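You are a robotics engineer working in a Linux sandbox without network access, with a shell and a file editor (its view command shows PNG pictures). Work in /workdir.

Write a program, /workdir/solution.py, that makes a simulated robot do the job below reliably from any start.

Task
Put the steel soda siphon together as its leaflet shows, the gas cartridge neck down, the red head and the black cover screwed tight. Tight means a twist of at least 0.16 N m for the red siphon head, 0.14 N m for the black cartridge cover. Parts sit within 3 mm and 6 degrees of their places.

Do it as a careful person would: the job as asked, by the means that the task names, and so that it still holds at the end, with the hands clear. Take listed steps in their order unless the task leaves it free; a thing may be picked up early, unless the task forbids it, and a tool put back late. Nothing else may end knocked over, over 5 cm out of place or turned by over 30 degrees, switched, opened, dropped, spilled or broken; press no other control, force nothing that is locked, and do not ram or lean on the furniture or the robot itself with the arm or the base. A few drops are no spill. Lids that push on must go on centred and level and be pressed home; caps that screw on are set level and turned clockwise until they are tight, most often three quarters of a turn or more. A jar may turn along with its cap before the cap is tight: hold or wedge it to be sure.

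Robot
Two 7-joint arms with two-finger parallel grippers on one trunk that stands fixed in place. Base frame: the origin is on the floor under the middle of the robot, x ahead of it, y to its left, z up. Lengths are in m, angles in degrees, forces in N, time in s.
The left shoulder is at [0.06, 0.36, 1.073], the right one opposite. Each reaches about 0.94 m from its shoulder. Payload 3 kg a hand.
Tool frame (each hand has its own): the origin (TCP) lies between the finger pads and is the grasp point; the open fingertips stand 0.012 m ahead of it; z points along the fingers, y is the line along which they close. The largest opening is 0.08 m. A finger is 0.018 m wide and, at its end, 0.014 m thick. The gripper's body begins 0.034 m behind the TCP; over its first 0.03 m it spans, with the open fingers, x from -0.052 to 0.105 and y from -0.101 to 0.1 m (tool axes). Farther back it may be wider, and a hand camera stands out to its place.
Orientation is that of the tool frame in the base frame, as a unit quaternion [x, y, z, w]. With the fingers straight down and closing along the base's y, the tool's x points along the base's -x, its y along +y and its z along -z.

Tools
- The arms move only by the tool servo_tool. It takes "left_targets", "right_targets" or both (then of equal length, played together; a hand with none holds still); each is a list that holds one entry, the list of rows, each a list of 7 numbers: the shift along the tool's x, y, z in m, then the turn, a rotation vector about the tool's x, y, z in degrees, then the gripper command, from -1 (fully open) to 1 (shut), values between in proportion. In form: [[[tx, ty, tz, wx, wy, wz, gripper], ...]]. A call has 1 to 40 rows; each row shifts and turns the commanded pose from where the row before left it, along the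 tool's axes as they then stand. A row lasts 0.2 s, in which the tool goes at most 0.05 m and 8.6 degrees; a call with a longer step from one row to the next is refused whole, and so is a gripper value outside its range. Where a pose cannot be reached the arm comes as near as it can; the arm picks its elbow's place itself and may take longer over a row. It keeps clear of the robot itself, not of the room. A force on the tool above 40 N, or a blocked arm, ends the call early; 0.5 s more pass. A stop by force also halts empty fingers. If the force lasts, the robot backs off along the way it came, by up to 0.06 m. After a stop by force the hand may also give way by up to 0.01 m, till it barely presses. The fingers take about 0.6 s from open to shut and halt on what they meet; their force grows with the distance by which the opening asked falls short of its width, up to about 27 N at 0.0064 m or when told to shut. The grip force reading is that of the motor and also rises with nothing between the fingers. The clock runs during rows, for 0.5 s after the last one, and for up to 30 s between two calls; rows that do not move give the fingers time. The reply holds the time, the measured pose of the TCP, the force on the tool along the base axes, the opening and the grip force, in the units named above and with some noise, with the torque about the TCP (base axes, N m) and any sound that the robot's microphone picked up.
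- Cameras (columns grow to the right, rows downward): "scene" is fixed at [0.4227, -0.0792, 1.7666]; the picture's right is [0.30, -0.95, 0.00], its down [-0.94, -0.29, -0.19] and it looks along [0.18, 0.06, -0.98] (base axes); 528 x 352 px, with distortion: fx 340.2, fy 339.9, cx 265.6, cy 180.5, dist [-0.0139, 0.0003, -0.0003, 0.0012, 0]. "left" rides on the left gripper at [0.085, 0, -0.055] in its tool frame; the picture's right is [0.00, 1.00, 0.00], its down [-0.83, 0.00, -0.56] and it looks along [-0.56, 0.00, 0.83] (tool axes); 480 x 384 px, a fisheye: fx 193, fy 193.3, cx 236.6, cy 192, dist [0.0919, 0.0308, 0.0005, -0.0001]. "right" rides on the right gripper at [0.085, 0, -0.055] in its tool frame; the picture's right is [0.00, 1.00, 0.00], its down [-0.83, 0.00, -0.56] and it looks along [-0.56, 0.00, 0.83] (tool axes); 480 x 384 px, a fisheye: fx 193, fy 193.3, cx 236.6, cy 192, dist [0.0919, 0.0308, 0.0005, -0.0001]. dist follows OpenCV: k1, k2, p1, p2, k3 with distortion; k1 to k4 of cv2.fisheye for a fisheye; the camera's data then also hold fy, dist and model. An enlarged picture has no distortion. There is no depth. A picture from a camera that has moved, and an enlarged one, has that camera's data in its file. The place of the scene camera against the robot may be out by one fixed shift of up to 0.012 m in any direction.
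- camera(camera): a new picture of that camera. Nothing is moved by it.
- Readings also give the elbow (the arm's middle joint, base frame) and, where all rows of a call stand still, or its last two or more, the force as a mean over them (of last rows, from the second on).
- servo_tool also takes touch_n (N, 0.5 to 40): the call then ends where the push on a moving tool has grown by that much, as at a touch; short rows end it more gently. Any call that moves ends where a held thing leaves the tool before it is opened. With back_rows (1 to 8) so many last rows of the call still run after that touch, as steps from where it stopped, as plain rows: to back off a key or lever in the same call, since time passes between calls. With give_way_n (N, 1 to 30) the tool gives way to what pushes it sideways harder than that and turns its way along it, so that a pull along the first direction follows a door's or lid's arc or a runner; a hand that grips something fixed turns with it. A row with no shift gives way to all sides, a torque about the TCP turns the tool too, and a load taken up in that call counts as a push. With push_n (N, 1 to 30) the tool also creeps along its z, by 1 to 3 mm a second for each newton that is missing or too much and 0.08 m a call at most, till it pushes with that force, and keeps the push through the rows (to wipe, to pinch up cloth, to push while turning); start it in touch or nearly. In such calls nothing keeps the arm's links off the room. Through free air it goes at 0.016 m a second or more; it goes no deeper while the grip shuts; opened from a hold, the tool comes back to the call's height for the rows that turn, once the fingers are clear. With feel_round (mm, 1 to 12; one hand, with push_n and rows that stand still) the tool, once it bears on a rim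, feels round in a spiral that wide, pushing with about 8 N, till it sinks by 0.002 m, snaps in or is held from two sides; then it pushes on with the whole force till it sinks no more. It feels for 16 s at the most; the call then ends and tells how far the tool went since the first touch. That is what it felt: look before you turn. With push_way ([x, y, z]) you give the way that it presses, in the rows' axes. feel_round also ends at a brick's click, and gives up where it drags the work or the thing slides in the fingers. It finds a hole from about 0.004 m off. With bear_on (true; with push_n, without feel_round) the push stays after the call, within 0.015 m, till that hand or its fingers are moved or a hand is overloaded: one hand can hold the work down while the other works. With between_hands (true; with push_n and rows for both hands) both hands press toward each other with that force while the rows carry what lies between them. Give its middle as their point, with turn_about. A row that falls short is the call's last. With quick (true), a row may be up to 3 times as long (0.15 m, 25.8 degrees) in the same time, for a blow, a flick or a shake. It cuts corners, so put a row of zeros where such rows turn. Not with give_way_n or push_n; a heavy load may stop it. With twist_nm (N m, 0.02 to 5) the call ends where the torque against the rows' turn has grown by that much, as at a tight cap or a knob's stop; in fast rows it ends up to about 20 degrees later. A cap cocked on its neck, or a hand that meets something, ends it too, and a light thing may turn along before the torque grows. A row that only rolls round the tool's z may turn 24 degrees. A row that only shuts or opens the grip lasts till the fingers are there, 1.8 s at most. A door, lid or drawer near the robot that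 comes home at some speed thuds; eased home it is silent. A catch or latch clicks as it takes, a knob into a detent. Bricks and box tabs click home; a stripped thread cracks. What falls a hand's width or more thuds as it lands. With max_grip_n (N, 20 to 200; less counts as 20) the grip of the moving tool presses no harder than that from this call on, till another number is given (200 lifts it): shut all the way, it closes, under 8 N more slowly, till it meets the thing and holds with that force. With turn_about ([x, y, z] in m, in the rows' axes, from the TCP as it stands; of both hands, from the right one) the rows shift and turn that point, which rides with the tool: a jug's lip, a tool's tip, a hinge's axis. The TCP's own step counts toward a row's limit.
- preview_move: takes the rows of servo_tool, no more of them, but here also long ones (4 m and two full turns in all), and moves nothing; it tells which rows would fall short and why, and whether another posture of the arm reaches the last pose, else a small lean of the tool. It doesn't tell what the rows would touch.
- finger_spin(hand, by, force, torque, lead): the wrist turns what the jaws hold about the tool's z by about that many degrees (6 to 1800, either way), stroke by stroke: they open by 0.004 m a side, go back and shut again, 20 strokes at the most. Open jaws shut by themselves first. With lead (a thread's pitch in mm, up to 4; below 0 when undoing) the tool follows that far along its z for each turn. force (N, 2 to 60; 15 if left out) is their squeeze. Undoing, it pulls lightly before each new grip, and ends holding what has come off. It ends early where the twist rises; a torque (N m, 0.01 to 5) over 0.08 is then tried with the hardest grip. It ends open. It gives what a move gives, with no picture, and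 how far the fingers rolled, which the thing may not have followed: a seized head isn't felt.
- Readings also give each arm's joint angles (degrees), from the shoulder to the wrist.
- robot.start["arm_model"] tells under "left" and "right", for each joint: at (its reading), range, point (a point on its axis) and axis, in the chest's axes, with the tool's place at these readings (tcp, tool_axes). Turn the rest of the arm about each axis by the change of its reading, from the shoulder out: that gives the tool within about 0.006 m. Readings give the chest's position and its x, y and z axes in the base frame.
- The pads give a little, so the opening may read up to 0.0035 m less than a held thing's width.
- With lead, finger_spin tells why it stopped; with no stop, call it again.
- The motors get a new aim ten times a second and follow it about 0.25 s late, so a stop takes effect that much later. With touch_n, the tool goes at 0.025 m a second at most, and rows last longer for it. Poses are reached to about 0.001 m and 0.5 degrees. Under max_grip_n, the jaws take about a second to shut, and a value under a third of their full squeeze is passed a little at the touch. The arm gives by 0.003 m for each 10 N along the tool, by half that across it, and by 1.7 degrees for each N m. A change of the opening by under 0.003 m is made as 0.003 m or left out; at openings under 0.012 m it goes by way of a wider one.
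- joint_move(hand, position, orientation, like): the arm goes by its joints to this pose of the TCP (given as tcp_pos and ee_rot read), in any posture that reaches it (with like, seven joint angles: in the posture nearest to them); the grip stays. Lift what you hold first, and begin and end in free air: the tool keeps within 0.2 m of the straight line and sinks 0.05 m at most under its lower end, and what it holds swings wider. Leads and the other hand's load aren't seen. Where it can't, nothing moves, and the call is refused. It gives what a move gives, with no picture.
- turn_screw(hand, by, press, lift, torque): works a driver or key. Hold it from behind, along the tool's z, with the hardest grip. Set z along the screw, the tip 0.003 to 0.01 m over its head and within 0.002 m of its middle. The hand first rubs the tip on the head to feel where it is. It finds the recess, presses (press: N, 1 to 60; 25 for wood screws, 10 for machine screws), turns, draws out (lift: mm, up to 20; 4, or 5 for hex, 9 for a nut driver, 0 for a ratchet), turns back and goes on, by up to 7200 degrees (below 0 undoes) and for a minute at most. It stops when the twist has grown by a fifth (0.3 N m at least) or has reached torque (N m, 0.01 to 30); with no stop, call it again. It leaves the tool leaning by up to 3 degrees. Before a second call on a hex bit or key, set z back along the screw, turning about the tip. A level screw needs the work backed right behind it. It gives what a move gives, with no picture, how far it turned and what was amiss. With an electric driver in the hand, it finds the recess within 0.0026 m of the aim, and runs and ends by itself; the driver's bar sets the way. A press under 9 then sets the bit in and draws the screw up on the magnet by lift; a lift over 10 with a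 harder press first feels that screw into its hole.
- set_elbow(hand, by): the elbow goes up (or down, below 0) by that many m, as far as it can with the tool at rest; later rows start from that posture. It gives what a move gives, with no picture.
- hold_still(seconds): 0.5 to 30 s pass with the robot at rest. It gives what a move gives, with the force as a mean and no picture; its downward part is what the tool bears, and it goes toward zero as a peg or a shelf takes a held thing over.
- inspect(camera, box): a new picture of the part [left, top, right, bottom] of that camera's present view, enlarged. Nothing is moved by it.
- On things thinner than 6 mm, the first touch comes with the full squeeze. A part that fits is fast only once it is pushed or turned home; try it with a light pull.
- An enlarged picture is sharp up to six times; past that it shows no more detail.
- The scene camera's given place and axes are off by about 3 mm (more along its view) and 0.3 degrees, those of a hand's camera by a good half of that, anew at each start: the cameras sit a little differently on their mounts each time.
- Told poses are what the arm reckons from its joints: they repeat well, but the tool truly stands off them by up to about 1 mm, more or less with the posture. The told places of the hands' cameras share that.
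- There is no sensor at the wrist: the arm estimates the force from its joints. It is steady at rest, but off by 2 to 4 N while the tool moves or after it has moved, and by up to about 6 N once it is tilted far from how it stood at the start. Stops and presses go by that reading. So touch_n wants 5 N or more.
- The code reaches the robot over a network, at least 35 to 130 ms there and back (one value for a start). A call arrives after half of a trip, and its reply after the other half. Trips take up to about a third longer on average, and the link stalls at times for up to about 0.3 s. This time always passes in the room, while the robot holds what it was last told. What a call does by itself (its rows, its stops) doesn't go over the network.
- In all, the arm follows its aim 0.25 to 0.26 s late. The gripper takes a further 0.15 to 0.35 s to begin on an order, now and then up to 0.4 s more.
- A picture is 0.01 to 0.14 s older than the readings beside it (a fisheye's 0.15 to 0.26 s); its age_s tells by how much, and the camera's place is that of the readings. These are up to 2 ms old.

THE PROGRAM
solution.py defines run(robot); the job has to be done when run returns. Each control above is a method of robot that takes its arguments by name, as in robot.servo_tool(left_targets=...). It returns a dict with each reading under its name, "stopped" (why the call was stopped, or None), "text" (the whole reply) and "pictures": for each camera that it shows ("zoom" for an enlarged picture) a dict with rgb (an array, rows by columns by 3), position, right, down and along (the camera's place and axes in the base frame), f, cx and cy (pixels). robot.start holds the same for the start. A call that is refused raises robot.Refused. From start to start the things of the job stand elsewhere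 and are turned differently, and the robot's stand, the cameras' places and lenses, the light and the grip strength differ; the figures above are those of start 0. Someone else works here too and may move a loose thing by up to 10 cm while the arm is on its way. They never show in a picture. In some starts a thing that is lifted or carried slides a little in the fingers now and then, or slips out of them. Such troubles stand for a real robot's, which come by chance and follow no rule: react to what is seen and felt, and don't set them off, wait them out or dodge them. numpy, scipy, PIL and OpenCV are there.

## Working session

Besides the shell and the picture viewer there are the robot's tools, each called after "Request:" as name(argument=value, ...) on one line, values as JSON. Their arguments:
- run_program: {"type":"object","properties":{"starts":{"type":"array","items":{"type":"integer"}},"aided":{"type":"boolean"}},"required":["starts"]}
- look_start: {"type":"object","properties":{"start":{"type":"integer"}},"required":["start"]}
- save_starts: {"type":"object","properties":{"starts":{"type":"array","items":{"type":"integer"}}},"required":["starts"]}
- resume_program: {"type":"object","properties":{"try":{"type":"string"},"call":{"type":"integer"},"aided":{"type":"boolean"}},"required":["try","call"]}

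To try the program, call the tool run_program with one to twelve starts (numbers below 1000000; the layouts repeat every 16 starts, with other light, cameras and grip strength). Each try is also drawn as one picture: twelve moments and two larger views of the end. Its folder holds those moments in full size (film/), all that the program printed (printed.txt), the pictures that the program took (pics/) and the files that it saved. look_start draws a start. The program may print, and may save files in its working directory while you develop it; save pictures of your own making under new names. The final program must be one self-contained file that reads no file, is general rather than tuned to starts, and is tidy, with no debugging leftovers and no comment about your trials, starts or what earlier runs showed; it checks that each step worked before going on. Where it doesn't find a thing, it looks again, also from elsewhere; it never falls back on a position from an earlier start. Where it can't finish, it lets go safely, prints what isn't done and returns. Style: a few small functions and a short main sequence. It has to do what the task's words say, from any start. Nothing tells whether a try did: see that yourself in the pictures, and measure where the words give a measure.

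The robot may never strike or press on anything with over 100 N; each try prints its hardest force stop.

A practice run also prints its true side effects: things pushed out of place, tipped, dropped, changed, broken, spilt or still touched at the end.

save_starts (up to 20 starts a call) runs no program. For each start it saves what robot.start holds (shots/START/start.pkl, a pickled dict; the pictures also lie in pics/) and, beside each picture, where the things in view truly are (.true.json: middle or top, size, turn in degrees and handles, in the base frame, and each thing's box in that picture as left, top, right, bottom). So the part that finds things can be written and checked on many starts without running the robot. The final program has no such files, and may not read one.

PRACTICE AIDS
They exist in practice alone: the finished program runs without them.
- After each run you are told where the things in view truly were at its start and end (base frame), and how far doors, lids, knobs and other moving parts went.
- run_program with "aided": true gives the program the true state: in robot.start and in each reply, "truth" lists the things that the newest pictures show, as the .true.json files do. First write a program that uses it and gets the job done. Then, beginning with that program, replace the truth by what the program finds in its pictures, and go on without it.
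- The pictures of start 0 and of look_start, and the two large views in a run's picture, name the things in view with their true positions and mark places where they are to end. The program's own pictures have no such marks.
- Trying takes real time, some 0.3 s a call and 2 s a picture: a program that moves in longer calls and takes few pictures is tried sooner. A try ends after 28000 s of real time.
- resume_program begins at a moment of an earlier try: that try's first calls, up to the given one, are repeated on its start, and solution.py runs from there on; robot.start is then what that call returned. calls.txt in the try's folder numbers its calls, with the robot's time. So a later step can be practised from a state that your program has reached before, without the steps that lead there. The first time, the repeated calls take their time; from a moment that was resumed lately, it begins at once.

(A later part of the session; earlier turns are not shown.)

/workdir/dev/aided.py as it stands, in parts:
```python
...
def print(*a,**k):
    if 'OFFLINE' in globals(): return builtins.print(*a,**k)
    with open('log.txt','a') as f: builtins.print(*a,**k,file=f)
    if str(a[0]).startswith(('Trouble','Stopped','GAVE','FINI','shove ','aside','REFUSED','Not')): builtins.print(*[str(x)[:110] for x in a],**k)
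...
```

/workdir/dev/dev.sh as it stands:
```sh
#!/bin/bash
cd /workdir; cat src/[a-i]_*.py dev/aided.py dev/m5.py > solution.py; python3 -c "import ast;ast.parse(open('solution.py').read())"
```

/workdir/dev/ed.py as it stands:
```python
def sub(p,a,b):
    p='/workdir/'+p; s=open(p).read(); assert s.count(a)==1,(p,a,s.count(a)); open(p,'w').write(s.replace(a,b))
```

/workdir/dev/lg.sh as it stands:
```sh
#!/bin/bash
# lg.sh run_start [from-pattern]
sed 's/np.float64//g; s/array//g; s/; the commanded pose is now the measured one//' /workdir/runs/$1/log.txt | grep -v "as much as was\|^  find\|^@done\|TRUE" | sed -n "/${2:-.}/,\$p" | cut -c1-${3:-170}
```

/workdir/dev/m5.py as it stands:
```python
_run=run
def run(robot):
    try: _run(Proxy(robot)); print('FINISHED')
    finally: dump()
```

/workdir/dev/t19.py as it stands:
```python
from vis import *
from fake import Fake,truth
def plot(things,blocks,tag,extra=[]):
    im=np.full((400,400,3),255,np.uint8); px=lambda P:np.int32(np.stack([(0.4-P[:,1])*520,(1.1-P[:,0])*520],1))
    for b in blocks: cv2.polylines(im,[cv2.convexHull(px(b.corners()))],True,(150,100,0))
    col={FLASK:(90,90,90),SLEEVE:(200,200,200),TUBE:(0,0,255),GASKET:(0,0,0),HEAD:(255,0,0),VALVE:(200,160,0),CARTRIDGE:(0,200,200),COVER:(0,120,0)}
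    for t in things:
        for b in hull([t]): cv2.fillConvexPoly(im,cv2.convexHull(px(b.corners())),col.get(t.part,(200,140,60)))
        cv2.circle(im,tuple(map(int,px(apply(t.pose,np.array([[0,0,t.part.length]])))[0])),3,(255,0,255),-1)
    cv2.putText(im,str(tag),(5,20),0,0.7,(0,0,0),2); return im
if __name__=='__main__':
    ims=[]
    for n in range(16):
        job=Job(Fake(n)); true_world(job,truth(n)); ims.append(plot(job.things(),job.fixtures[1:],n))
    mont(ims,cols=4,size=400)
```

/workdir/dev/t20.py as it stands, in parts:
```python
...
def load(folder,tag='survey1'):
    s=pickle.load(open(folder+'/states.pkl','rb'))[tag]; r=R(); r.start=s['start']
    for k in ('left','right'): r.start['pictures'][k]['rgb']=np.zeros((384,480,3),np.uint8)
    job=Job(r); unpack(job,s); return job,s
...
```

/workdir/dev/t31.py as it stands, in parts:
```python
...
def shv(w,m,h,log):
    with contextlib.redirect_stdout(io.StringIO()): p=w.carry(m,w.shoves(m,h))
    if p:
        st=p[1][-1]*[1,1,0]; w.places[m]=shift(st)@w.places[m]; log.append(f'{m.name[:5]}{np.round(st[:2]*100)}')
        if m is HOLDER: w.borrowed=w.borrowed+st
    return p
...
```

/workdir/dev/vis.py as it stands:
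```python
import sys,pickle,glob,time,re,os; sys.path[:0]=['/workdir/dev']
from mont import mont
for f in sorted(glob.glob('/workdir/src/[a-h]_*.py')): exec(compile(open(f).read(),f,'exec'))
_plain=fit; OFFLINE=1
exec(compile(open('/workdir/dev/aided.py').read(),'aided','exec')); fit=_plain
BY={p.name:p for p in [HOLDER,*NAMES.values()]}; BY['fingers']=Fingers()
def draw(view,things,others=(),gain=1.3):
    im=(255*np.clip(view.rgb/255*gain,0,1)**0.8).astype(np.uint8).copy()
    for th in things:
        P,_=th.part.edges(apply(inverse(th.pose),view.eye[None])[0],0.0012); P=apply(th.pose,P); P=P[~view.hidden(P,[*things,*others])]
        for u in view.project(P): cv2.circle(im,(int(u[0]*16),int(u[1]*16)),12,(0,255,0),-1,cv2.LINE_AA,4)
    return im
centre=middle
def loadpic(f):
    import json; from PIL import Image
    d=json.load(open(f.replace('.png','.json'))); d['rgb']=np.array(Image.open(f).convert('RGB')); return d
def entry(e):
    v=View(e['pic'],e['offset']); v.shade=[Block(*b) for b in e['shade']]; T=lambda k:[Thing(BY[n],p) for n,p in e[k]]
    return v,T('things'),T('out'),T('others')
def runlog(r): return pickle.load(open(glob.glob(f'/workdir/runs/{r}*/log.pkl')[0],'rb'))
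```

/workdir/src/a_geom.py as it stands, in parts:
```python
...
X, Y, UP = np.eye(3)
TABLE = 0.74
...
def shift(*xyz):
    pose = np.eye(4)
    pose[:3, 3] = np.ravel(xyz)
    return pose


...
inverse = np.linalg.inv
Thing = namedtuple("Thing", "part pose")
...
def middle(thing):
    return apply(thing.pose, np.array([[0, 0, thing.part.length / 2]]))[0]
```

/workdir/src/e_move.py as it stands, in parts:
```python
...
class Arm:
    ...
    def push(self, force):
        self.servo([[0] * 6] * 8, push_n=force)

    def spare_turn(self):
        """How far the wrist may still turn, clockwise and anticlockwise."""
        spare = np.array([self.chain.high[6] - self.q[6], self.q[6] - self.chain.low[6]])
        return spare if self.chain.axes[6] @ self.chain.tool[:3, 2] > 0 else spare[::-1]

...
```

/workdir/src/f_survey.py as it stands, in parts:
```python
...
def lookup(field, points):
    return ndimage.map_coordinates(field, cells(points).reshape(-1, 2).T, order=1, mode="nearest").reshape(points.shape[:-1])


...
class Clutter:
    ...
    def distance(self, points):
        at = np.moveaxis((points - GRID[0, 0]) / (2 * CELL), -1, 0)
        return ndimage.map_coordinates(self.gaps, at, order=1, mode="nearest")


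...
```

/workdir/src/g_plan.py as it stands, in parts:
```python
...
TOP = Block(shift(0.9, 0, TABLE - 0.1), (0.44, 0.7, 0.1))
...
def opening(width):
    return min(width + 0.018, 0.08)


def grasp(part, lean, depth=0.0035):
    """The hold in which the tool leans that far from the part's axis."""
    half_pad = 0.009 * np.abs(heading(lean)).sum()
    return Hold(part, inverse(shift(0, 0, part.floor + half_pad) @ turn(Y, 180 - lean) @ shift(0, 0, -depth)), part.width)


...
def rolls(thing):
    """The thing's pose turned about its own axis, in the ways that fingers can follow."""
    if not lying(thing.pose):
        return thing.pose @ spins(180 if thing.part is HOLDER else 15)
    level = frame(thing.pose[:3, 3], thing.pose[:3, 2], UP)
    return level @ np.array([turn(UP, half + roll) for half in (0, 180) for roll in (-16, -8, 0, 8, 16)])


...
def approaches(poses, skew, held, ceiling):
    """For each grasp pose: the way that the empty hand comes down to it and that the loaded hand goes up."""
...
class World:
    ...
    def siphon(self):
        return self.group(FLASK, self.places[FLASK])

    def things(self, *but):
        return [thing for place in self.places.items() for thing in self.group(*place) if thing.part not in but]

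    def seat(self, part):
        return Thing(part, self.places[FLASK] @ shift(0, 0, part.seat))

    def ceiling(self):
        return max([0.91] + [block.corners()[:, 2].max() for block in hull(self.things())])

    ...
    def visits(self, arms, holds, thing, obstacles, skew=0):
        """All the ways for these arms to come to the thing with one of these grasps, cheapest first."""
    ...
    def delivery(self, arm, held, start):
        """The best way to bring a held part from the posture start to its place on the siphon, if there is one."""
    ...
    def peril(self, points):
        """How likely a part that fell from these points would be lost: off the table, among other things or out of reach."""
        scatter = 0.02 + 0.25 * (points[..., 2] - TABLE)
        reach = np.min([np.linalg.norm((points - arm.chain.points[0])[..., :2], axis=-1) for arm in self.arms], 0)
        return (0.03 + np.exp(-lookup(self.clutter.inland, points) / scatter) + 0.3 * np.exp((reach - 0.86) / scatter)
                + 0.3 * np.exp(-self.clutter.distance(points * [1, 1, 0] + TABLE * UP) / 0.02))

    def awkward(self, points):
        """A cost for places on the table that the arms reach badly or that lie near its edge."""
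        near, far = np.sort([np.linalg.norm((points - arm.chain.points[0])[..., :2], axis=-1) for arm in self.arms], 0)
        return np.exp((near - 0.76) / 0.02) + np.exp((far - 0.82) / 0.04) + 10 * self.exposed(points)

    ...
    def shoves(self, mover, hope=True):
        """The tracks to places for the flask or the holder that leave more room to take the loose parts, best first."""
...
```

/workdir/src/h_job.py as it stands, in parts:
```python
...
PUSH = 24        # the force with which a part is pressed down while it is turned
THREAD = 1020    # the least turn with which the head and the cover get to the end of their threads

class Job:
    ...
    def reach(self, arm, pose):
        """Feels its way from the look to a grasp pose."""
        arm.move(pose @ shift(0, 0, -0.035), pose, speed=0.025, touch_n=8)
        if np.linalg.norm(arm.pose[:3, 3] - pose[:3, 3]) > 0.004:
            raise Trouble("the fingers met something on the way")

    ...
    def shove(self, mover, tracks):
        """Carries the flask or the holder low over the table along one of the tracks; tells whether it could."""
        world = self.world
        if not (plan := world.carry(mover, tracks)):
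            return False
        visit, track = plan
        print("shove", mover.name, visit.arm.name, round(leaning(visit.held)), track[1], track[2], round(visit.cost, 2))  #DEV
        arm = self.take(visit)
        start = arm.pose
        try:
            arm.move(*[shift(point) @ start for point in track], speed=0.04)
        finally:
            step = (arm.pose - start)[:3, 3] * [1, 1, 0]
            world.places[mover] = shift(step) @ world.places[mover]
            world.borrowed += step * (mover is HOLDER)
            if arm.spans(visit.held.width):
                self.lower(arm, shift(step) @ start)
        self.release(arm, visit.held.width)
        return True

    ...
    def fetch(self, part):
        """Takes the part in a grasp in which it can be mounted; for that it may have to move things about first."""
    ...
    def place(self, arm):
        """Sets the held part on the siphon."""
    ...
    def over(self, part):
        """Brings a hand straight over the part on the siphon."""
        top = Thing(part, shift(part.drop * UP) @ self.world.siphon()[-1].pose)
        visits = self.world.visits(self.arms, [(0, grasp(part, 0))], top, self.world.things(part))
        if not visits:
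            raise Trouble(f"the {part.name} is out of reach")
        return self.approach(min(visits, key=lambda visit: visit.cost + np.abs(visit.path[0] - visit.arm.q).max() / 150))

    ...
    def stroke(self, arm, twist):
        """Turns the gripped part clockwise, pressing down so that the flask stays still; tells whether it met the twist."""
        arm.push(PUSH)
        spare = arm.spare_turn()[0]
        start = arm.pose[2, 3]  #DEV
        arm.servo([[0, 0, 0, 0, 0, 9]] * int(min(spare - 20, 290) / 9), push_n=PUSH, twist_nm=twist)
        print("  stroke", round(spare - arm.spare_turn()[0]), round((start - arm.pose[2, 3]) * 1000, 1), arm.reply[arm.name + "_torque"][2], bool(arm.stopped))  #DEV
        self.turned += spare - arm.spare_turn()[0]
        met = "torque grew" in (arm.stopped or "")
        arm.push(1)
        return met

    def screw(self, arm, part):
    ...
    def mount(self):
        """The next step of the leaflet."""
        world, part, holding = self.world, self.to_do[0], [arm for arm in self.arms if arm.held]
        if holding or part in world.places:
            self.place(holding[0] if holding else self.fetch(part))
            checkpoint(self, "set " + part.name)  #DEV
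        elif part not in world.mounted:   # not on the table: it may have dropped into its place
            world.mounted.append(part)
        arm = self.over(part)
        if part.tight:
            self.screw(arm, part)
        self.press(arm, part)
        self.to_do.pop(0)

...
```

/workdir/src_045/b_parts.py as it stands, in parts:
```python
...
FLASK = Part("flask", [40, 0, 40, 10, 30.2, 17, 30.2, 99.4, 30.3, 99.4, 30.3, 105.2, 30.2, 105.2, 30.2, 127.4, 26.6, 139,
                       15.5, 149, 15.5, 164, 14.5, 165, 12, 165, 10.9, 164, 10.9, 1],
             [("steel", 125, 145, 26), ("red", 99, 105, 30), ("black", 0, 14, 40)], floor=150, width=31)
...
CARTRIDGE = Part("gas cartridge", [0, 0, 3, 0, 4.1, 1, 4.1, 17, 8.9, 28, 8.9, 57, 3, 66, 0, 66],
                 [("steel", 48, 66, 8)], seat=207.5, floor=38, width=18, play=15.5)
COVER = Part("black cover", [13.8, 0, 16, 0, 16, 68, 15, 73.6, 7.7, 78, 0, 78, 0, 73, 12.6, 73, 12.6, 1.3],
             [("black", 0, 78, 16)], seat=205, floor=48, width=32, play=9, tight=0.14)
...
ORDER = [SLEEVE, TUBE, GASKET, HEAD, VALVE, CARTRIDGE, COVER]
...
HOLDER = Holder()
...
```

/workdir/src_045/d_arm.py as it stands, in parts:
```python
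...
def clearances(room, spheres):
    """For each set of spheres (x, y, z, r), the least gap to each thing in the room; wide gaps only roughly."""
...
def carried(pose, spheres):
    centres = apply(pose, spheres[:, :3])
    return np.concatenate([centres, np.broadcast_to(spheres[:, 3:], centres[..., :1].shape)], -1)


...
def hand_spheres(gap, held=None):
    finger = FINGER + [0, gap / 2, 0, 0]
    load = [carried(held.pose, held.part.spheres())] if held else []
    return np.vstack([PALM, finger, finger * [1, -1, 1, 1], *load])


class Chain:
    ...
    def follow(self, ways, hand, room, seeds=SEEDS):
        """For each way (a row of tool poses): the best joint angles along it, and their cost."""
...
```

```bash
cd /workdir; dev/lg.sh 053_start93 . 150 | grep -v "  top\|  gap\|  press\|  stroke\|  load" | head -60; echo; dev/lg.sh 053_start88 . 150 | grep "shove"; dev/lg.sh 053_start88 "fetch black" 150 | head -22
```

```text
calibrated left [-2.02 -1.29 -0.71] 0.76
calibrated right [-1.19 -0.02 -0.81] 0.73
SURVEY errors  flask 2/0 leeve 1/0  tube 2/0 asket 3/0 valve 3/0 ridge 0/0  head 2/0 cover 1/0 holder 4
@survey1 call 59
  shoves flask now 33.4 best [17.54] 150
shove flask right 0 [-0.07 -0.06  0.01] [-0.14 -0.12  0.01] 0.09
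  siphon 0.74 [ 0.67 -0.33  0.48]
fetch white sleeve left lean 15 2.01
  close 0.85 [-1.09 -1.04  0.  ]
  getaway [0.76 0.11 0.88] [0.   0.   0.09 0.   0.   0.09 0.   0.   0.09] 3.3 3.3
  vantage [0.04 0.   0.   0.  ] 0.89
  siphon 0.68 [-0.48 -1.12 -0.6 ]
  set at -0.2 [-0.29 -0.08] True
@set white sleeve call 106
fetch blue riser tube left lean 15 1.76
  close 0.8 [-1.2  -1.14  0.  ]
  getaway [0.82 0.11 0.84] [0.   0.   0.17 0.   0.   0.17 0.   0.   0.17] 7.0 7.0
  vantage [0.04 0.   0.   0.  ] 1.29
  siphon 0.43 [-0.76  0.56  0.88]
  set at -0.8 [-0.89 -0.43] False
@set blue riser tube call 155
fetch gasket left lean -30 4.06
  close 0.76 [-0.21 -2.59  0.  ]
  getaway [0.62 0.11 0.76] [0.   0.   0.   0.12 0.   0.2  0.12 0.   0.2 ] 9.2 5.4
STOP 179 servo_tool stopped in row 11 (left hand): the held thing left the tool
SOUND 179 heard: thud
Trouble: stopped in row 11 (left hand): the held thing left the tool
SURVEY errors  flask 4/0 asket 2/0 valve 3/0 ridge 1/0  head 2/0 cover 2/0 holder 1
@survey2 call 227
fetch gasket left lean -45 4.85
  close 0.77 [ 0.59 -2.3   0.  ]
  getaway [0.67 0.11 0.76] [0.   0.   0.12 0.04 0.   0.2  0.04 0.   0.2 ] 5.3 4.8
  vantage [ 0.  0.  0. 40.] 1.1
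  siphon 0.45 [ 0.54  5.58 -0.03]
  set at 12.3 [0.2  0.16] True
@set gasket call 259
fetch red head right lean -90 4.27
  close 0.67 [ 1.43 -0.59  0.  ]
  getaway [ 0.83 -0.02  0.78] [ 0.    0.    0.03 -0.07 -0.04  0.03 -0.07 -0.04  0.22] 12.8 9.7
STOP 286 servo_tool stopped in row 13 (right hand): the held thing left the tool
Trouble: stopped in row 13 (right hand): the held thing left the tool
SOUND 287 heard: thud
SOUND 288 heard: thud
SURVEY errors  flask 3/0 valve 3/0 ridge 2/0  head 4/0 cover 928/33 holder 1
@survey3 call 369
fetch red head right lean 60 2.81
  close 0.75 [0.99 0.16 0.  ]
  getaway [ 0.77 -0.1   0.78] [ 0.    0.    0.07 -0.04  0.07  0.22 -0.04  0.07  0.22] 7.8 6.8
  vantage [ 0.  0.  0. 20.] 1.2
  siphon 0.46 [-0.43  4.96  0.35]
  set at 9.9 [-0.16  0.45] True
@set red head call 403
fetch brass valve right lean -15 1.61
  close 0.74 [ 0.27 -0.93  0.  ]
  getaway [ 0.62 -0.01  0.77] [ 0.    0.    0.    0.07 -0.04  0.23  0.07 -0.04  0.23] 11.0 7.4
  vantage [ 0.04  0.04  0.   20.  ] 0.73
  siphon 0.52 [0.47 1.5  1.03]
  set at -0.3 [0.42 0.27] True
@set brass valve call 507
fetch gas cartridge right lean -15 1.1

  shoves flask now 19.8 best [10.7] 298
shove flask right 15 [-0.03  0.04  0.01] [-0.06  0.08  0.01] 0.1
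fetch black cover right lean 45 2.96
  close 0.64 [-0.33  2.01  0.  ]
  gap 0.0307 33.6
  getaway [ 0.64 -0.22  0.77] [0.   0.   0.   0.08 0.14 0.28 0.08 0.14 0.28] 16.0 11.8
  load [0.61 0.66 0.64 0.5  0.56 0.59 0.66] 4.1 [ 0.35  0.17 -0.99]
  vantage [ 0.  0.  0. 20.] 1.13
  siphon 0.56 [1.21 0.84 0.73]
  load [0.53 0.59 0.63 0.62 0.52 0.6  0.53] 5.4 [ 0.01 -0.13  1.14]
  set at 6.1 [ 0.01 -0.36] True
@set black cover call 455
Trouble: the black cover is out of reach
SURVEY errors  flask 2/0 holder 2
@survey2 call 495
Trouble: the black cover is out of reach
SURVEY errors  flask 2/0 holder 1
@survey3 call 554
  top 0.54 [-2.64  0.34 -1.54] 0.7 REL 158 base -23
  gap 0.0304 33.1
  stroke 257 1.5 -0.04 False
  top 0.52 [ 0.07  0.94 -1.62] 0.8 REL 249 base -24
  gap 0.0304 33.2
  stroke 240 2.2 0.07 False
```

View /workdir/runs/053_start93/film.png

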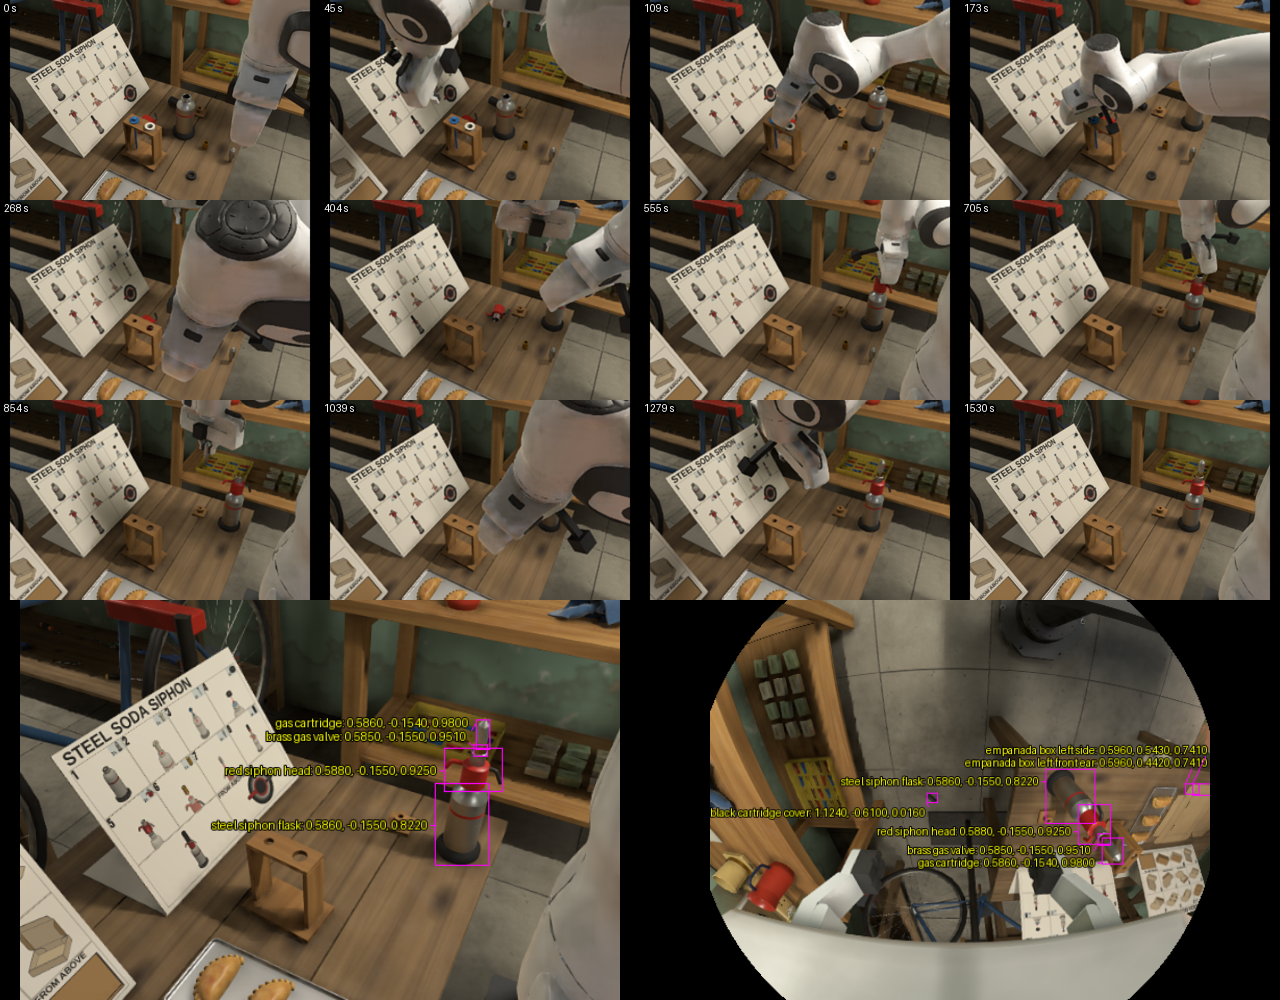

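```bash
cd /workdir/dev; cat > t40.py <<'E'
from t20 import *
for tag in ('set black cover','survey2','survey3'):
    job,s=load('/workdir/runs/053_start88',tag); w=job.world; part=COVER
    top = Thing(part, shift(part.drop * UP) @ w.siphon()[-1].pose)
    held=grasp(part,0); ways=approaches(rolls(top)@inverse(held.pose),0,held,w.ceiling())
    print(tag,w.places[FLASK][:3,3],w.high,ways[0,:,2,3],w.ceiling())
    for arm in job.arms:
        room=w.room(arm,w.things(part)); hand=hand_spheres(opening(held.width))
        print(arm.name,'all',np.sort(arm.chain.follow(ways,hand,room)[1])[:3],'free',np.sort(arm.chain.follow(ways,hand,[TOP])[1])[:3],'clutter',np.sort(arm.chain.follow(ways,hand,room[:2])[1])[:3])
    print('hand gaps',np.round(clearances(room,carried(ways[:,3],hand)).max(0)*1000)[:22])
E
python3 t40.py
```

```text
set black cover [ 0.76 -0.06  0.74] 0.006096012609388524 [1.07 1.07 1.07 1.01 1.07 1.13] 1.0290960126093884
left all [inf inf inf] free [inf inf inf] clutter [inf inf inf]
right all [inf inf inf] free [inf inf inf] clutter [inf inf inf]
hand gaps [185. 172. 179.  63. 168.  79.  46. 110.  95.  87.  84.  74.  76.  64.  44.  67.  35.  12. 358. 494. 434. 486.]
survey2 [ 0.76 -0.06  0.74] 0.006096012609388524 [1.07 1.07 1.07 1.01 1.07 1.13] 1.0290960126093884
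left all [inf inf inf] free [inf inf inf] clutter [inf inf inf]
right all [inf inf inf] free [inf inf inf] clutter [inf inf inf]
hand gaps [185. 171. 179.  62. 168.  79.  46. 110.  95.  87.  84.  74.  76.  64.  44.  67.  35.  12. 358. 494. 434. 486.]
survey3 [ 0.76 -0.06  0.74] 0.006096012609388524 [1.07 1.07 1.07 1.01 1.07 1.13] 1.0290960126093884
left all [inf inf inf] free [inf inf inf] clutter [inf inf inf]
right all [2.37 2.37 2.37] free [1.98 1.98 1.99] clutter [1.98 1.98 1.99]
hand gaps [185. 167. 180.  64. 168.  79.  46. 110.  95.  87.  84.  74.  76.  64.  44.  67.  35.  12. 360. 495. 435. 487.]
```

```bash
cd /workdir; dev/lg.sh 053_start94 . 140 | grep -v "  top\|  press\|  stroke\|@survey\|^Trouble: stopped" | awk '!(/^  gap/ && last ~ /^  gap|^@set/){print} {last=$0}' | tail -n +14 | head -75; dev/lg.sh 053_start95 . 140 | grep -B9 -A6 "^STOP"; dev/lg.sh 053_start93 "fetch gas cart" 140 | head -16
```

```text
  siphon 0.68 [-2.23  0.78  0.61]
  load [0.71 0.71 0.7  0.71 0.71 0.18 0.71] 0.1 [-0.02 -0.05  0.12]
  set at 0.3 [ 0.51 -0.02] True
@set white sleeve call 103
fetch blue riser tube left lean 15 1.51
  close 0.78 [-0.78  0.35  0.  ]
  gap 0.0115 30.9
  getaway [0.75 0.09 0.84] [0.   0.   0.17 0.   0.   0.17 0.   0.   0.17] 4.6 4.6
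  load [0.67 0.68 0.67 0.68 0.67 0.39 0.62] 0.3 [-2.14  0.47  0.58]
  vantage [0. 0. 0. 0.] 1.16
  siphon 0.53 [-1.47 -0.39  0.89]
  load [0.64 0.65 0.64 0.63 0.63 0.63 0.64] 0.0 [-0.13 -0.06  0.05]
  set at -0.5 [ 0.02 -1.13] False
@set blue riser tube call 148
fetch gasket left lean -45 3.65
  close 0.81 [ 1.57 -0.98  0.  ]
  gap 0.0248 14.7
  getaway [ 0.57 -0.15  0.76] [0.   0.   0.   0.14 0.08 0.2  0.14 0.08 0.2 ] 10.3 6.7
  load [0.54 0.53 0.54 0.56 0.55 0.08 0.55] 0.2 [-0.57  0.07 -0.8 ]
  vantage [-0.04 -0.04  0.   40.  ] 0.75
  siphon 0.42 [ 0.56 -0.39  0.16]
  load [0.53 0.55 0.58 0.59 0.53 0.52 0.58] 3.6 [ 0.92  0.   -0.45]
  set at 9.8 [-0.01 -0.14] True
@set gasket call 188
fetch red head left lean 45 2.26
  close 0.7 [-1.18 -0.09  0.  ]
  gap 0.0231 31.3
  getaway [0.53 0.1  0.78] [0.   0.   0.   0.1  0.06 0.22 0.1  0.06 0.22] 20.8 11.0
  load [0.8  0.8  0.8  0.8  0.8  0.8  0.81] 0.4 [-0.14  0.27 -0.29]
  vantage [ 0.   -0.04  0.   20.  ] 0.97
  siphon 0.42 [ 0.88 -0.89 -0.53]
  load [0.66 0.77 0.77 0.76 0.76 0.76 0.76] 2.1 [-0.27 -0.19  0.59]
  set at 9.7 [ 0.43 -0.2 ] True
@set red head call 235
fetch brass valve right lean 15 1.69
  close 0.69 [-1.45  0.31  0.  ]
  gap 0.0161 31.0
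  getaway [ 0.73 -0.21  0.78] [0.   0.   0.   0.   0.16 0.23 0.   0.16 0.23] 18.3 9.2
STOP 333 servo_tool stopped in row 1 (right hand): the held thing left the tool
SURVEY errors  flask 2/0 valve 1/0 ridge 1/0 cover 0/0 holder 3
fetch brass valve right lean 0 1.95
  close 0.67 [-1.1  -0.74  0.  ]
  gap 0.0164 30.7
  getaway [ 0.72 -0.21  0.78] [0.   0.   0.   0.   0.16 0.23 0.   0.16 0.23] 19.9 9.7
  load [0.79 0.81 0.79 0.81 0.81 0.23 0.79] 0.1 [ 0.37  0.18 -0.6 ]
  vantage [ 0.    0.04  0.   20.  ] 0.71
  siphon 0.6 [0.91 1.34 0.95]
  load [0.8  0.8  0.82 0.8  0.79 0.83 0.79] 0.1 [ 0.11 -0.05 -0.08]
  set at -0.5 [ 0.16 -0.27] False
@set brass valve call 403
fetch gas cartridge left lean 15 0.76
  close 0.71 [-0.81 -0.25  0.  ]
  gap 0.0175 31.3
  getaway [0.67 0.18 0.79] [ 0.    0.    0.    0.04 -0.07  0.24  0.04 -0.07  0.24] 8.5 6.3
STOP 430 servo_tool stopped in row 5 (left hand): the held thing left the tool
SURVEY errors  flask 2/0 ridge 2/0 cover 1/0 holder 3
fetch gas cartridge left lean 15 1.0
  close 0.7 [2.26 0.86 0.  ]
  gap 0.0171 31.0
  getaway [0.67 0.17 0.79] [ 0.    0.    0.04  0.07 -0.04  0.24  0.07 -0.04  0.24] 7.0 5.8
STOP 481 servo_tool stopped in row 5 (left hand): the held thing left the tool
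SURVEY errors  flask 2/0 ridge 1/89 cover 1/0 holder 3
aside gas cartridge left 90 0.018 4.07
  close 0.57 [-0.98  0.02  0.  ]
Trouble: the fingers met something on the way
SURVEY errors  flask 2/0 cover 1/0 holder 1
  siphon 0.56 [1.02 1.42 0.91]
  gap 0.0 21.8
Trouble: the fingers did not close on the gas cartridge
SURVEY errors  flask 1/0 ridge 2/89 cover 1/0 holder 3
aside gas cartridge right -72 0.066 3.62
  close 0.65 [-1.46 -0.78  0.  ]
  gap 0.0651 31.2
  getaway [0.63 0.14 0.77] [0.   0.   0.07 0.04 0.   0.23 0.04 0.   0.23] 6.7 5.9
  load [0.75 0.75 0.75 0.74 0.74 0.75 0.75] 0.4 [ 0.58  0.26 -0.57]
  set at 10.4 [-0.37 -0.32] True
@set gasket call 172
  top 0.83 [-0.02  0.25 -2.11] 0.6 
  press 15 5.0 [-2.8, -1.5, 14.9]
  press 28 1.1 [-2.2, -0.9, 28.3]
fetch red head left lean -90 3.08
  close 0.68 [ 1.61 -0.94  0.  ]
  gap 0.0228 40.6
  getaway [0.55 0.03 0.78] [0.   0.   0.   0.12 0.   0.22 0.12 0.   0.22] 15.8 9.6
STOP 200 servo_tool stopped in row 12 (left hand): the held thing left the tool
SOUND 200 heard: thud
Trouble: stopped in row 12 (left hand): the held thing left the tool
SURVEY errors  flask 2/0 valve 2/0 ridge 2/0  head 3/180 cover 2/0 holder 1
@survey2 call 247
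fetch red head left lean 45 2.73
  close 0.68 [-1.38 -2.26  0.  ]
fetch gas cartridge right lean -15 1.1
  close 0.65 [1.98 0.02 0.  ]
  gap 0.0175 30.8
  getaway [0.53 0.   0.79] [0.   0.   0.   0.16 0.   0.   0.16 0.   0.24] 34.9 13.6
STOP 531 servo_tool stopped in row 29 (right hand): the held thing left the tool
SOUND 531 heard: thud
Trouble: stopped in row 29 (right hand): the held thing left the tool
SURVEY errors  flask 2/0 ridge 2/0 cover 928/33 holder 1
@survey4 call 602
fetch gas cartridge right lean 0 1.03
  close 0.59 [ 0.31 -0.07  0.  ]
  gap 0.0177 31.2
  getaway [0.69 0.01 0.79] [ 0.    0.    0.    0.04 -0.07  0.24  0.04 -0.07  0.24] 8.2 7.6
  load [0.67 0.67 0.68 0.23 0.69 0.34 0.69] 0.2 [ 0.22  0.15 -1.69]
  vantage [0.04 0.04 0.   0.  ] 0.87
  siphon 0.56 [ 0.18 -0.17  0.71]
```

```bash
cd /workdir; cat > /tmp/e.py <<'E'
import sys; sys.path.insert(0,'dev')
from ed import sub
p='src/h_job.py'
sub(p,'''        print("  stroke", round(spare - arm.spare_turn()[0]), round((start - arm.pose[2, 3]) * 1000, 1), arm.reply[arm.name + "_torque"][2], bool(arm.stopped))  #DEV
        self.turned += spare - arm.spare_turn()[0]
        met = "torque grew" in (arm.stopped or "")
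        arm.push(1)
        return met
''','''        met, first = "torque grew" in (arm.stopped or ""), spare - arm.spare_turn()[0]
        arm.push(1)
        self.turned += spare - arm.spare_turn()[0]
        print("  stroke", round(spare - arm.spare_turn()[0]), round(first), round(self.turned), met)  #DEV
        return met
''')
sub(p,'''        start = arm.pose[2, 3]  #DEV
''','')
sub(p,'''THREAD = 1020    # the least turn with which the head and the cover get to the end of their threads''','''THREAD = 1100    # a little more than the three turns that the head and the cover take''')
sub(p,'''[(0, grasp(part, 0))], top,''','''[(0, grasp(part, 0)._replace(part=None))], top,''')
sub(p,'''        if holding or part in world.places:
            self.place(holding[0] if holding else self.fetch(part))
''','''        if holding or part in world.places:
            self.place(holding[0] if holding else self.fetch(part))
''')
sub(p,'''        world = self.world
        for _ in range(7):
''','''        world = self.world
        if world.awkward(world.places[FLASK][:3, 3]) > 2.5:
            self.shove(FLASK, world.shoves(FLASK))
        for _ in range(7):
''')
p='src/g_plan.py'
sub(p,'''        return (0.03 + np.exp(-lookup(self.clutter.inland, points) / scatter) + 0.3 * np.exp((reach - 0.86) / scatter)
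                + 0.3 * np.exp(-self.clutter.distance(points * [1, 1, 0] + TABLE * UP) / 0.02))''','''        ground = points * [1, 1, 0] + TABLE * UP
        loose = [np.linalg.norm(ground - middle(thing), axis=-1) for thing in self.things(FLASK, HOLDER, *self.mounted)]
        return (0.03 + np.exp(-lookup(self.clutter.inland, points) / scatter) + 0.3 * np.exp((reach - 0.86) / scatter)
                + 0.3 * np.exp(-self.clutter.distance(ground) / 0.02) + sum(0.3 * np.exp(-gap / scatter) for gap in loose))''')
sub(p,'''"""How likely a part that fell from these points would be lost: off the table, among other things or out of reach."""''','''"""How likely a part's fall from these points would end off the table, out of reach or on other things."""''')
E
python3 /tmp/e.py; cd dev; cat > t41.py <<'E'
from t20 import *
job,s=load('/workdir/runs/053_start88','set black cover'); w=job.world; part=COVER
w.clutter.heights*=0; w.clutter.gaps+=1; w.places.pop(HOLDER); w.clutter.inland+=1
for y in (0,-0.1,-0.2):
  for x in np.arange(0.72,0.9,0.02):
    w.places[FLASK]=shift(x,y,TABLE); w.mounted=ORDER[:]
    top = Thing(part, shift(part.drop * UP) @ w.siphon()[-1].pose)
    v=w.visits(job.arms,[(0,grasp(part,0)._replace(part=None))],top,w.things(part)); w.mounted=ORDER[:-1]
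    d=[w.delivery(job.arms[1],grasp(part,l),job.arms[1].rest) for l in (45,-90)]; w.mounted=ORDER[:-2]
    d+=[w.delivery(job.arms[1],grasp(CARTRIDGE,l),job.arms[1].rest) for l in (0,)]
    print(f'{x:.2f} {y} awk {float(w.awkward(w.places[FLASK][:3,3])):.1f} over',v and round(v[0].cost,1),[e and round(float(e.cost),1) for e in d])
E
python3 t41.py
```

```text
0.72 0 awk 0.8 over 0.5 [1.0, 1.8, 0.8]
0.74 0 awk 1.9 over 0.9 [1.0, 1.8, 1.1]
0.76 0 awk 4.3 over [] [1.0, 1.9, None]
0.78 0 awk 10.1 over [] [1.0, 1.9, None]
0.80 0 awk 24.2 over [] [1.0, 1.9, None]
0.82 0 awk 58.6 over [] [1.1, 1.9, None]
0.84 0 awk 143.4 over [] [1.1, 2.0, None]
0.86 0 awk 353.8 over [] [1.3, 2.0, None]
0.88 0 awk 878.5 over [] [1.4, 2.1, None]
0.90 0 awk 2192.6 over [] [1.9, 2.3, None]
0.72 -0.1 awk 0.8 over 0.4 [1.0, 1.8, 0.6]
0.74 -0.1 awk 1.2 over 0.4 [1.0, 1.8, 0.6]
0.76 -0.1 awk 2.1 over 0.5 [1.0, 1.8, 0.7]
0.78 -0.1 awk 3.7 over 0.7 [1.0, 1.8, 1.0]
0.80 -0.1 awk 7.0 over [] [1.0, 1.8, None]
0.82 -0.1 awk 14.2 over [] [1.0, 1.8, None]
0.84 -0.1 awk 30.7 over [] [1.0, 1.9, None]
0.86 -0.1 awk 70.6 over [] [1.0, 1.9, None]
0.88 -0.1 awk 169.4 over [] [1.2, 1.9, None]
0.90 -0.1 awk 418.7 over [] [1.2, 2.0, None]
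0.72 -0.2 awk 3.1 over 0.4 [1.0, 1.8, 0.5]
0.74 -0.2 awk 4.6 over 0.4 [1.0, 1.8, 0.6]
0.76 -0.2 awk 6.9 over 0.4 [1.0, 1.8, 0.6]
0.78 -0.2 awk 10.3 over 0.4 [1.0, 1.8, 0.7]
0.80 -0.2 awk 15.7 over 0.6 [1.0, 1.8, 0.8]
0.82 -0.2 awk 24.5 over 1.9 [1.0, 1.8, 1.6]
0.84 -0.2 awk 39.4 over [] [1.0, 1.8, None]
0.86 -0.2 awk 66.2 over [] [1.0, 1.9, None]
0.88 -0.2 awk 118.7 over [] [1.1, 1.9, None]
0.90 -0.2 awk 229.7 over [] [1.1, 1.9, None]
```

```bash
cd /workdir; python3 - <<'E'
import sys; sys.path.insert(0,'dev')
from ed import sub
sub('src/g_plan.py',"np.exp((near - 0.76) / 0.02)","np.exp((near - 0.76) / 0.01)")
E
cat dev/t31.py; echo ---; cat dev/t33.py
```

```text
# Monte-Carlo: parts that fell or were moved; can the planner fetch them?
from t20 import *
import copy
def fetch(w,part,log):
    for _ in range(7):
        th=Thing(part,w.places[part])
        if v:=w.direct(th): log.append(f'{v.arm.name[0]}{lean(v.held)}/{v.cost:.1f}'); return True
        if not (v:=w.aside(th)) and any(shv(w,m,h,log) for h in (True,False) for m in (FLASK,HOLDER)): continue
        if not (v:=v or w.aside(*w.neighbours(th))): return False
        p=v.held.part; del w.places[p]; opts=[]
        for d,rest in w.rests(v.arm,v.held):
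            on=w.direct(rest); opts.append((d.cost+(on.cost if on else 20),rest))
            if cheapest(opts)[0]<0.4*len(opts): break
        c=cheapest(opts); log.append(f'aside {p.name[-4:]} w{v.held.width*1000:.0f} {lean(v.held)}/{v.cost:.1f}>{c and round(float(c[0]),1)}')
        if not c: return False
        w.places[p]=c[1].pose
    return False
def shv(w,m,h,log):
    with contextlib.redirect_stdout(io.StringIO()): p=w.carry(m,w.shoves(m,h))
    if p:
        st=p[1][-1]*[1,1,0]; w.places[m]=shift(st)@w.places[m]; log.append(f'{m.name[:5]}{np.round(st[:2]*100)}')
        if m is HOLDER: w.borrowed=w.borrowed+st
    return p
def case(a,k):
    rng=np.random.default_rng(int(a)*1000+k)
    f=sorted(glob.glob(f'/workdir/runs/04[34]_start{a}/survey1.pkl'))[-1][:-12]; i=int(rng.integers(0,7)); part=ORDER[i]
    try: job,s=load(f,'done '+ORDER[i-1].name if i else 'survey1')
    except KeyError: return None
    w=job.world
    if part not in w.places: return None
    src=middle(Thing(part,w.places.pop(part))); fl=w.places[FLASK][:3,3]; sp=w.space(w.things(),0)
    st=[p for p in part.stances() if lying(p)] or [np.eye(4)]
    for _ in range(500):
        c=src+(fl-src)*rng.choice([0,0,0.5,1])+rng.normal(size=3)*0.04; c[2]=TABLE; pose=shift(c)@st[rng.integers(len(st))]
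        b=carried(pose,part.spheres()); r=np.minimum(b[:,3],0.021)*(0.25 if part is TUBE else 1)
        if (lookup(sp,b[:,:3])-r).min()>0.001: break
    else: return None
    w.places[part]=pose; return w,part
if __name__=='__main__':
    for a in sys.argv[2:]:
        for k in range(int(sys.argv[1])):
            if not (c:=case(a,k)): continue
            w,part=c; log=[]; pos=middle(Thing(part,w.places[part])); t=time.time(); ok=fetch(w,part,log)
            print(a,k,part.name[-6:],'OK' if ok else 'FAIL',pos[:2],*log,f'{time.time()-t:.0f}s',flush=True)
---
from t31 import *
L=[l.split()[:2] for f in sys.argv[2:] for l in open(f) if 'FAIL' in l]
for a,k in L[int(sys.argv[1])::2]:
    w,part=case(a,int(k)); log=[]; pos=middle(Thing(part,w.places[part])); t=time.time(); ok=fetch(w,part,log)
    print(a,k,part.name[-6:],'OK' if ok else 'FAIL',pos[:2],*log,f'{time.time()-t:.0f}s',flush=True)
```

```bash
cd /workdir/dev; cat > t42.py <<'E'
# whole-job plan on the surveys of real runs
from t31 import *
for a in sys.argv[1:]:
    f=sorted(glob.glob(f'/workdir/runs/*_start{a}/survey1.pkl'))[-1][:-12]; job,s=load(f); w=job.world; log=[]; t=time.time()
    inl=lambda:f"<{float(lookup(w.clutter.inland,w.places[FLASK][:3,3][None])[0])*100:.0f}|{float(w.awkward(w.places[FLASK][:3,3])):.1f}>"
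    shv(w,FLASK,True,log); log.append(inl())
    for part in ORDER:
        log.append(part.name[-4:]+':')
        if w.awkward(w.places[FLASK][:3,3])>2.5 and shv(w,FLASK,True,log): log.append(inl())
        if not fetch(w,part,log): log.append('FAIL')
        w.places.pop(part,0); w.mounted.append(part)
        if not w.visits(w.arms,[(0,grasp(part,0)._replace(part=None))],Thing(part,shift(part.drop*UP)@w.seat(part).pose),w.things(part)): log.append('NOVER')
    print(a,f'L{int(a)%16}',*log,f'{time.time()-t:.0f}s',flush=True)
E
(timeout 570 python3 t42.py 80 81 82 83 84 85 86 87 > /tmp/a.txt 2>&1 &  timeout 570 python3 t42.py 88 89 90 91 92 93 94 95 > /tmp/b.txt 2>&1; wait); cat /tmp/a.txt /tmp/b.txt
```

```text
80 L0 flask[2. 8.] <16|0.7> eeve: l-15/2.0 tube: l15/1.8 sket: r-45/3.8 head: r-90/3.2 alve: l-15/1.5 idge: l15/0.7 over: l60/2.6 25s
81 L1 <17|1.3> eeve: l15/2.0 tube: l15/1.6 sket: l0/5.1 head: l-30/1.3 alve: l-15/1.5 idge: flask[-10.  14.] tube [-4. -8.] l30/1.7 over: tube [4. 8.] aside over w32 -135/3.6>3.5 l-90/2.8 47s
82 L2 flask[-14.  -4.] <6|4.0> eeve: l0/2.0 tube: l15/1.8 sket: r-45/6.7 head: r60/2.8 alve: flask[ 6. 18.] <12|1.9> l30/2.6 idge: l-45/2.7 over: r-75/2.9 88s
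83 L3 flask[-12.  -8.] <8|2.5> eeve: l0/2.0 tube: l-30/1.7 sket: r-45/4.1 head: l-90/3.3 alve: l-15/3.2 idge: flask[10. 10.] <18|0.7> r30/1.0 over: l45/4.1 72s
84 L4 flask[-6. -2.] <18|1.0> eeve: r0/1.9 tube: l-30/1.7 sket: r-45/3.9 head: l-75/3.3 alve: flask[-10. -12.] tube [ -8. -14.] l-45/3.9 idge: r-45/1.6 over: r-90/3.6 61s
85 L5 flask[-12.   2.] <10|1.8> eeve: l-15/2.0 tube: l30/1.8 sket: r-15/5.1 head: l45/3.5 alve: r-15/1.6 idge: r15/0.8 over: r60/6.8 22s
86 L6 flask[ -2. -10.] <9|2.3> eeve: l0/1.9 tube: l15/1.6 sket: l-15/4.6 head: r-75/2.8 alve: r15/2.1 idge: l0/0.6 over: l-90/5.1 25s
87 L7 flask[-4.  8.] <12|1.3> eeve: r-15/2.1 tube: l15/1.6 sket: l-45/3.9 head: l45/2.8 alve: r-30/4.8 idge: r0/0.7 over: aside over w32 90/2.3>3.8 r-75/2.9 42s
88 L8 flask[-6.  8.] <23|1.6> eeve: r-30/2.0 tube: l30/1.7 sket: l-45/3.9 head: l45/2.5 alve: l30/2.4 idge: r-15/0.7 over: r45/2.9 42s
89 L9 flask[-18.  -2.] <6|3.8> eeve: flask[10. 20.] <16|1.3> l-15/2.0 tube: l30/1.8 sket: r-45/4.1 head: r15/1.1 alve: l-15/1.7 idge: r15/0.8 over: r-90/3.2 45s
90 L10 flask[2. 4.] <12|2.9> eeve: l0/2.0 tube: l-30/1.8 sket: l-45/5.7 head: l-90/3.0 alve: l-15/1.8 idge: l-45/2.1 over: l-90/3.5 102s
91 L11 flask[ 0. -4.] <19|2.4> eeve: r15/1.9 tube: l30/1.8 sket: tube [-6. -4.] l-30/5.3 head: tube [4. 4.] aside head w24 90/2.8>3.9 l-75/2.7 alve: r-30/1.6 idge: r-15/0.8 over: aside over w32 90/1.1>4.5 r-90/3.8 87s
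92 L12 <22|1.1> eeve: l-15/1.9 tube: l30/1.7 sket: r-30/4.7 head: l-75/2.6 alve: r15/2.3 idge: l-15/0.7 over: l45/2.6 22s
93 L13 flask[-14. -12.] <6|4.0> eeve: flask[ 2. -4.] <8|3.1> l15/1.9 tube: l15/1.7 sket: l-30/4.1 head: r-90/4.2 alve: r-15/1.6 idge: flask[ 8. 24.] <16|0.9> l-15/1.0 over: r-90/2.8 124s
94 L14 flask[4. 2.] <25|0.6> eeve: r-15/2.0 tube: l15/1.5 sket: l-45/3.6 head: l45/2.2 alve: r15/1.7 idge: l15/0.8 over: r-75/2.7 27s
95 L15 <22|0.5> eeve: r-15/1.8 tube: l15/1.6 sket: r-45/4.0 head: l-90/3.1 alve: l30/2.9 idge: l30/2.0 over: r-75/2.7 24s
```

```bash
cd /workdir; grep -H "^shove\|^aside" runs/050_start8[14]/log.txt runs/053_start91/log.txt runs/04[78]*/log.txt | sed 's/runs.//; s/.log.txt//' | cut -c1-110 | grep -v "shove flask" ; for r in runs/04[78]* runs/05[03]*; do n=$(grep -c "^shove flask" $r/log.txt); [ $n -gt 1 ] && echo $r $n; done; grep -A1 "^fetch gas\|^fetch brass" runs/050_start8[14]/log.txt | cut -c1-100; grep SURVEY runs/050_start8[14]/log.txt
```

```text
050_start81:shove tube holder left 0 [-0.02 -0.03  0.01] [-0.04 -0.06  0.01] 0.27
050_start81:shove tube holder left 0 [0.02 0.03 0.01] [0.04 0.06 0.01] 0.32
050_start81:aside black cover left -135 0.032 3.6
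050_start84:shove tube holder left -15 [-0.04 -0.07  0.01] [-0.08 -0.14  0.01] 0.12
050_start84:shove tube holder right 0 [0.04 0.07 0.01] [0.08 0.14 0.01] 0.11
053_start91:shove tube holder left 15 [-0.02 -0.02  0.01] [-0.04 -0.04  0.01] 0.76
053_start91:shove tube holder right -60 [0.02 0.02 0.01] [0.04 0.04 0.01] 0.86
053_start91:aside red head right 90 0.0245 2.61
053_start91:aside black cover left 90 0.032 1.0
047_start65:shove tube holder left 0 [-0.03 -0.03  0.01] [-0.06 -0.06  0.01] 0.27
047_start65:shove tube holder left 0 [0.03 0.03 0.01] [0.06 0.06 0.01] 0.44
047_start65:aside black cover left -135 0.032 3.76
048_start68:shove tube holder left -15 [-0.04 -0.07  0.01] [-0.08 -0.14  0.01] 0.12
048_start68:shove tube holder right 0 [0.04 0.07 0.01] [0.08 0.14 0.01] 0.13
048_start75:shove tube holder left 15 [-0.02 -0.02  0.01] [-0.04 -0.04  0.01] 0.7
048_start75:shove tube holder right -60 [0.02 0.02 0.01] [0.04 0.04 0.01] 0.91
048_start75:aside red head right 90 0.0245 2.74
048_start75:aside black cover left 90 0.032 1.01
runs/048_start66 2
runs/048_start68 2
runs/050_start82 2
runs/050_start84 2
runs/053_start94 2
runs/050_start81/log.txt:fetch gasket left lean 0 5.07
runs/050_start81/log.txt-  close 0.82 [ 1.99 -0.09  0.  ]
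--
runs/050_start81/log.txt:fetch brass valve left lean -15 1.51
runs/050_start81/log.txt-  close 0.62 [3.31 1.2  0.  ]
--
runs/050_start81/log.txt:fetch gas cartridge left lean 30 1.8
runs/050_start81/log.txt-  close 0.79 [2.22 0.57 0.  ]
--
runs/050_start84/log.txt:fetch gasket right lean -45 3.87
runs/050_start84/log.txt-  close 0.82 [-0.65  0.1   0.  ]
--
runs/050_start84/log.txt:fetch brass valve left lean -45 3.89
runs/050_start84/log.txt-  close 0.79 [-0.02  0.18  0.  ]
--
runs/050_start84/log.txt:fetch gas cartridge right lean -15 0.98
runs/050_start84/log.txt-  close 0.57 [-0.48  0.8   0.  ]
runs/050_start81/log.txt:SURVEY errors  flask 4/0 leeve 2/0  tube 3/0 asket 3/0 valve 5/0 ridge 4/0  head 5/0 cover 4/0 holder 4
runs/050_start84/log.txt:SURVEY errors  flask 3/0 leeve 1/0  tube 1/0 asket 0/0 valve 1/0 ridge 3/0  head 5/0 cover 0/0 holder 5
```

```bash
cd /workdir; dev/dev.sh; cp -r src src_054
```

```text
(no output)
```

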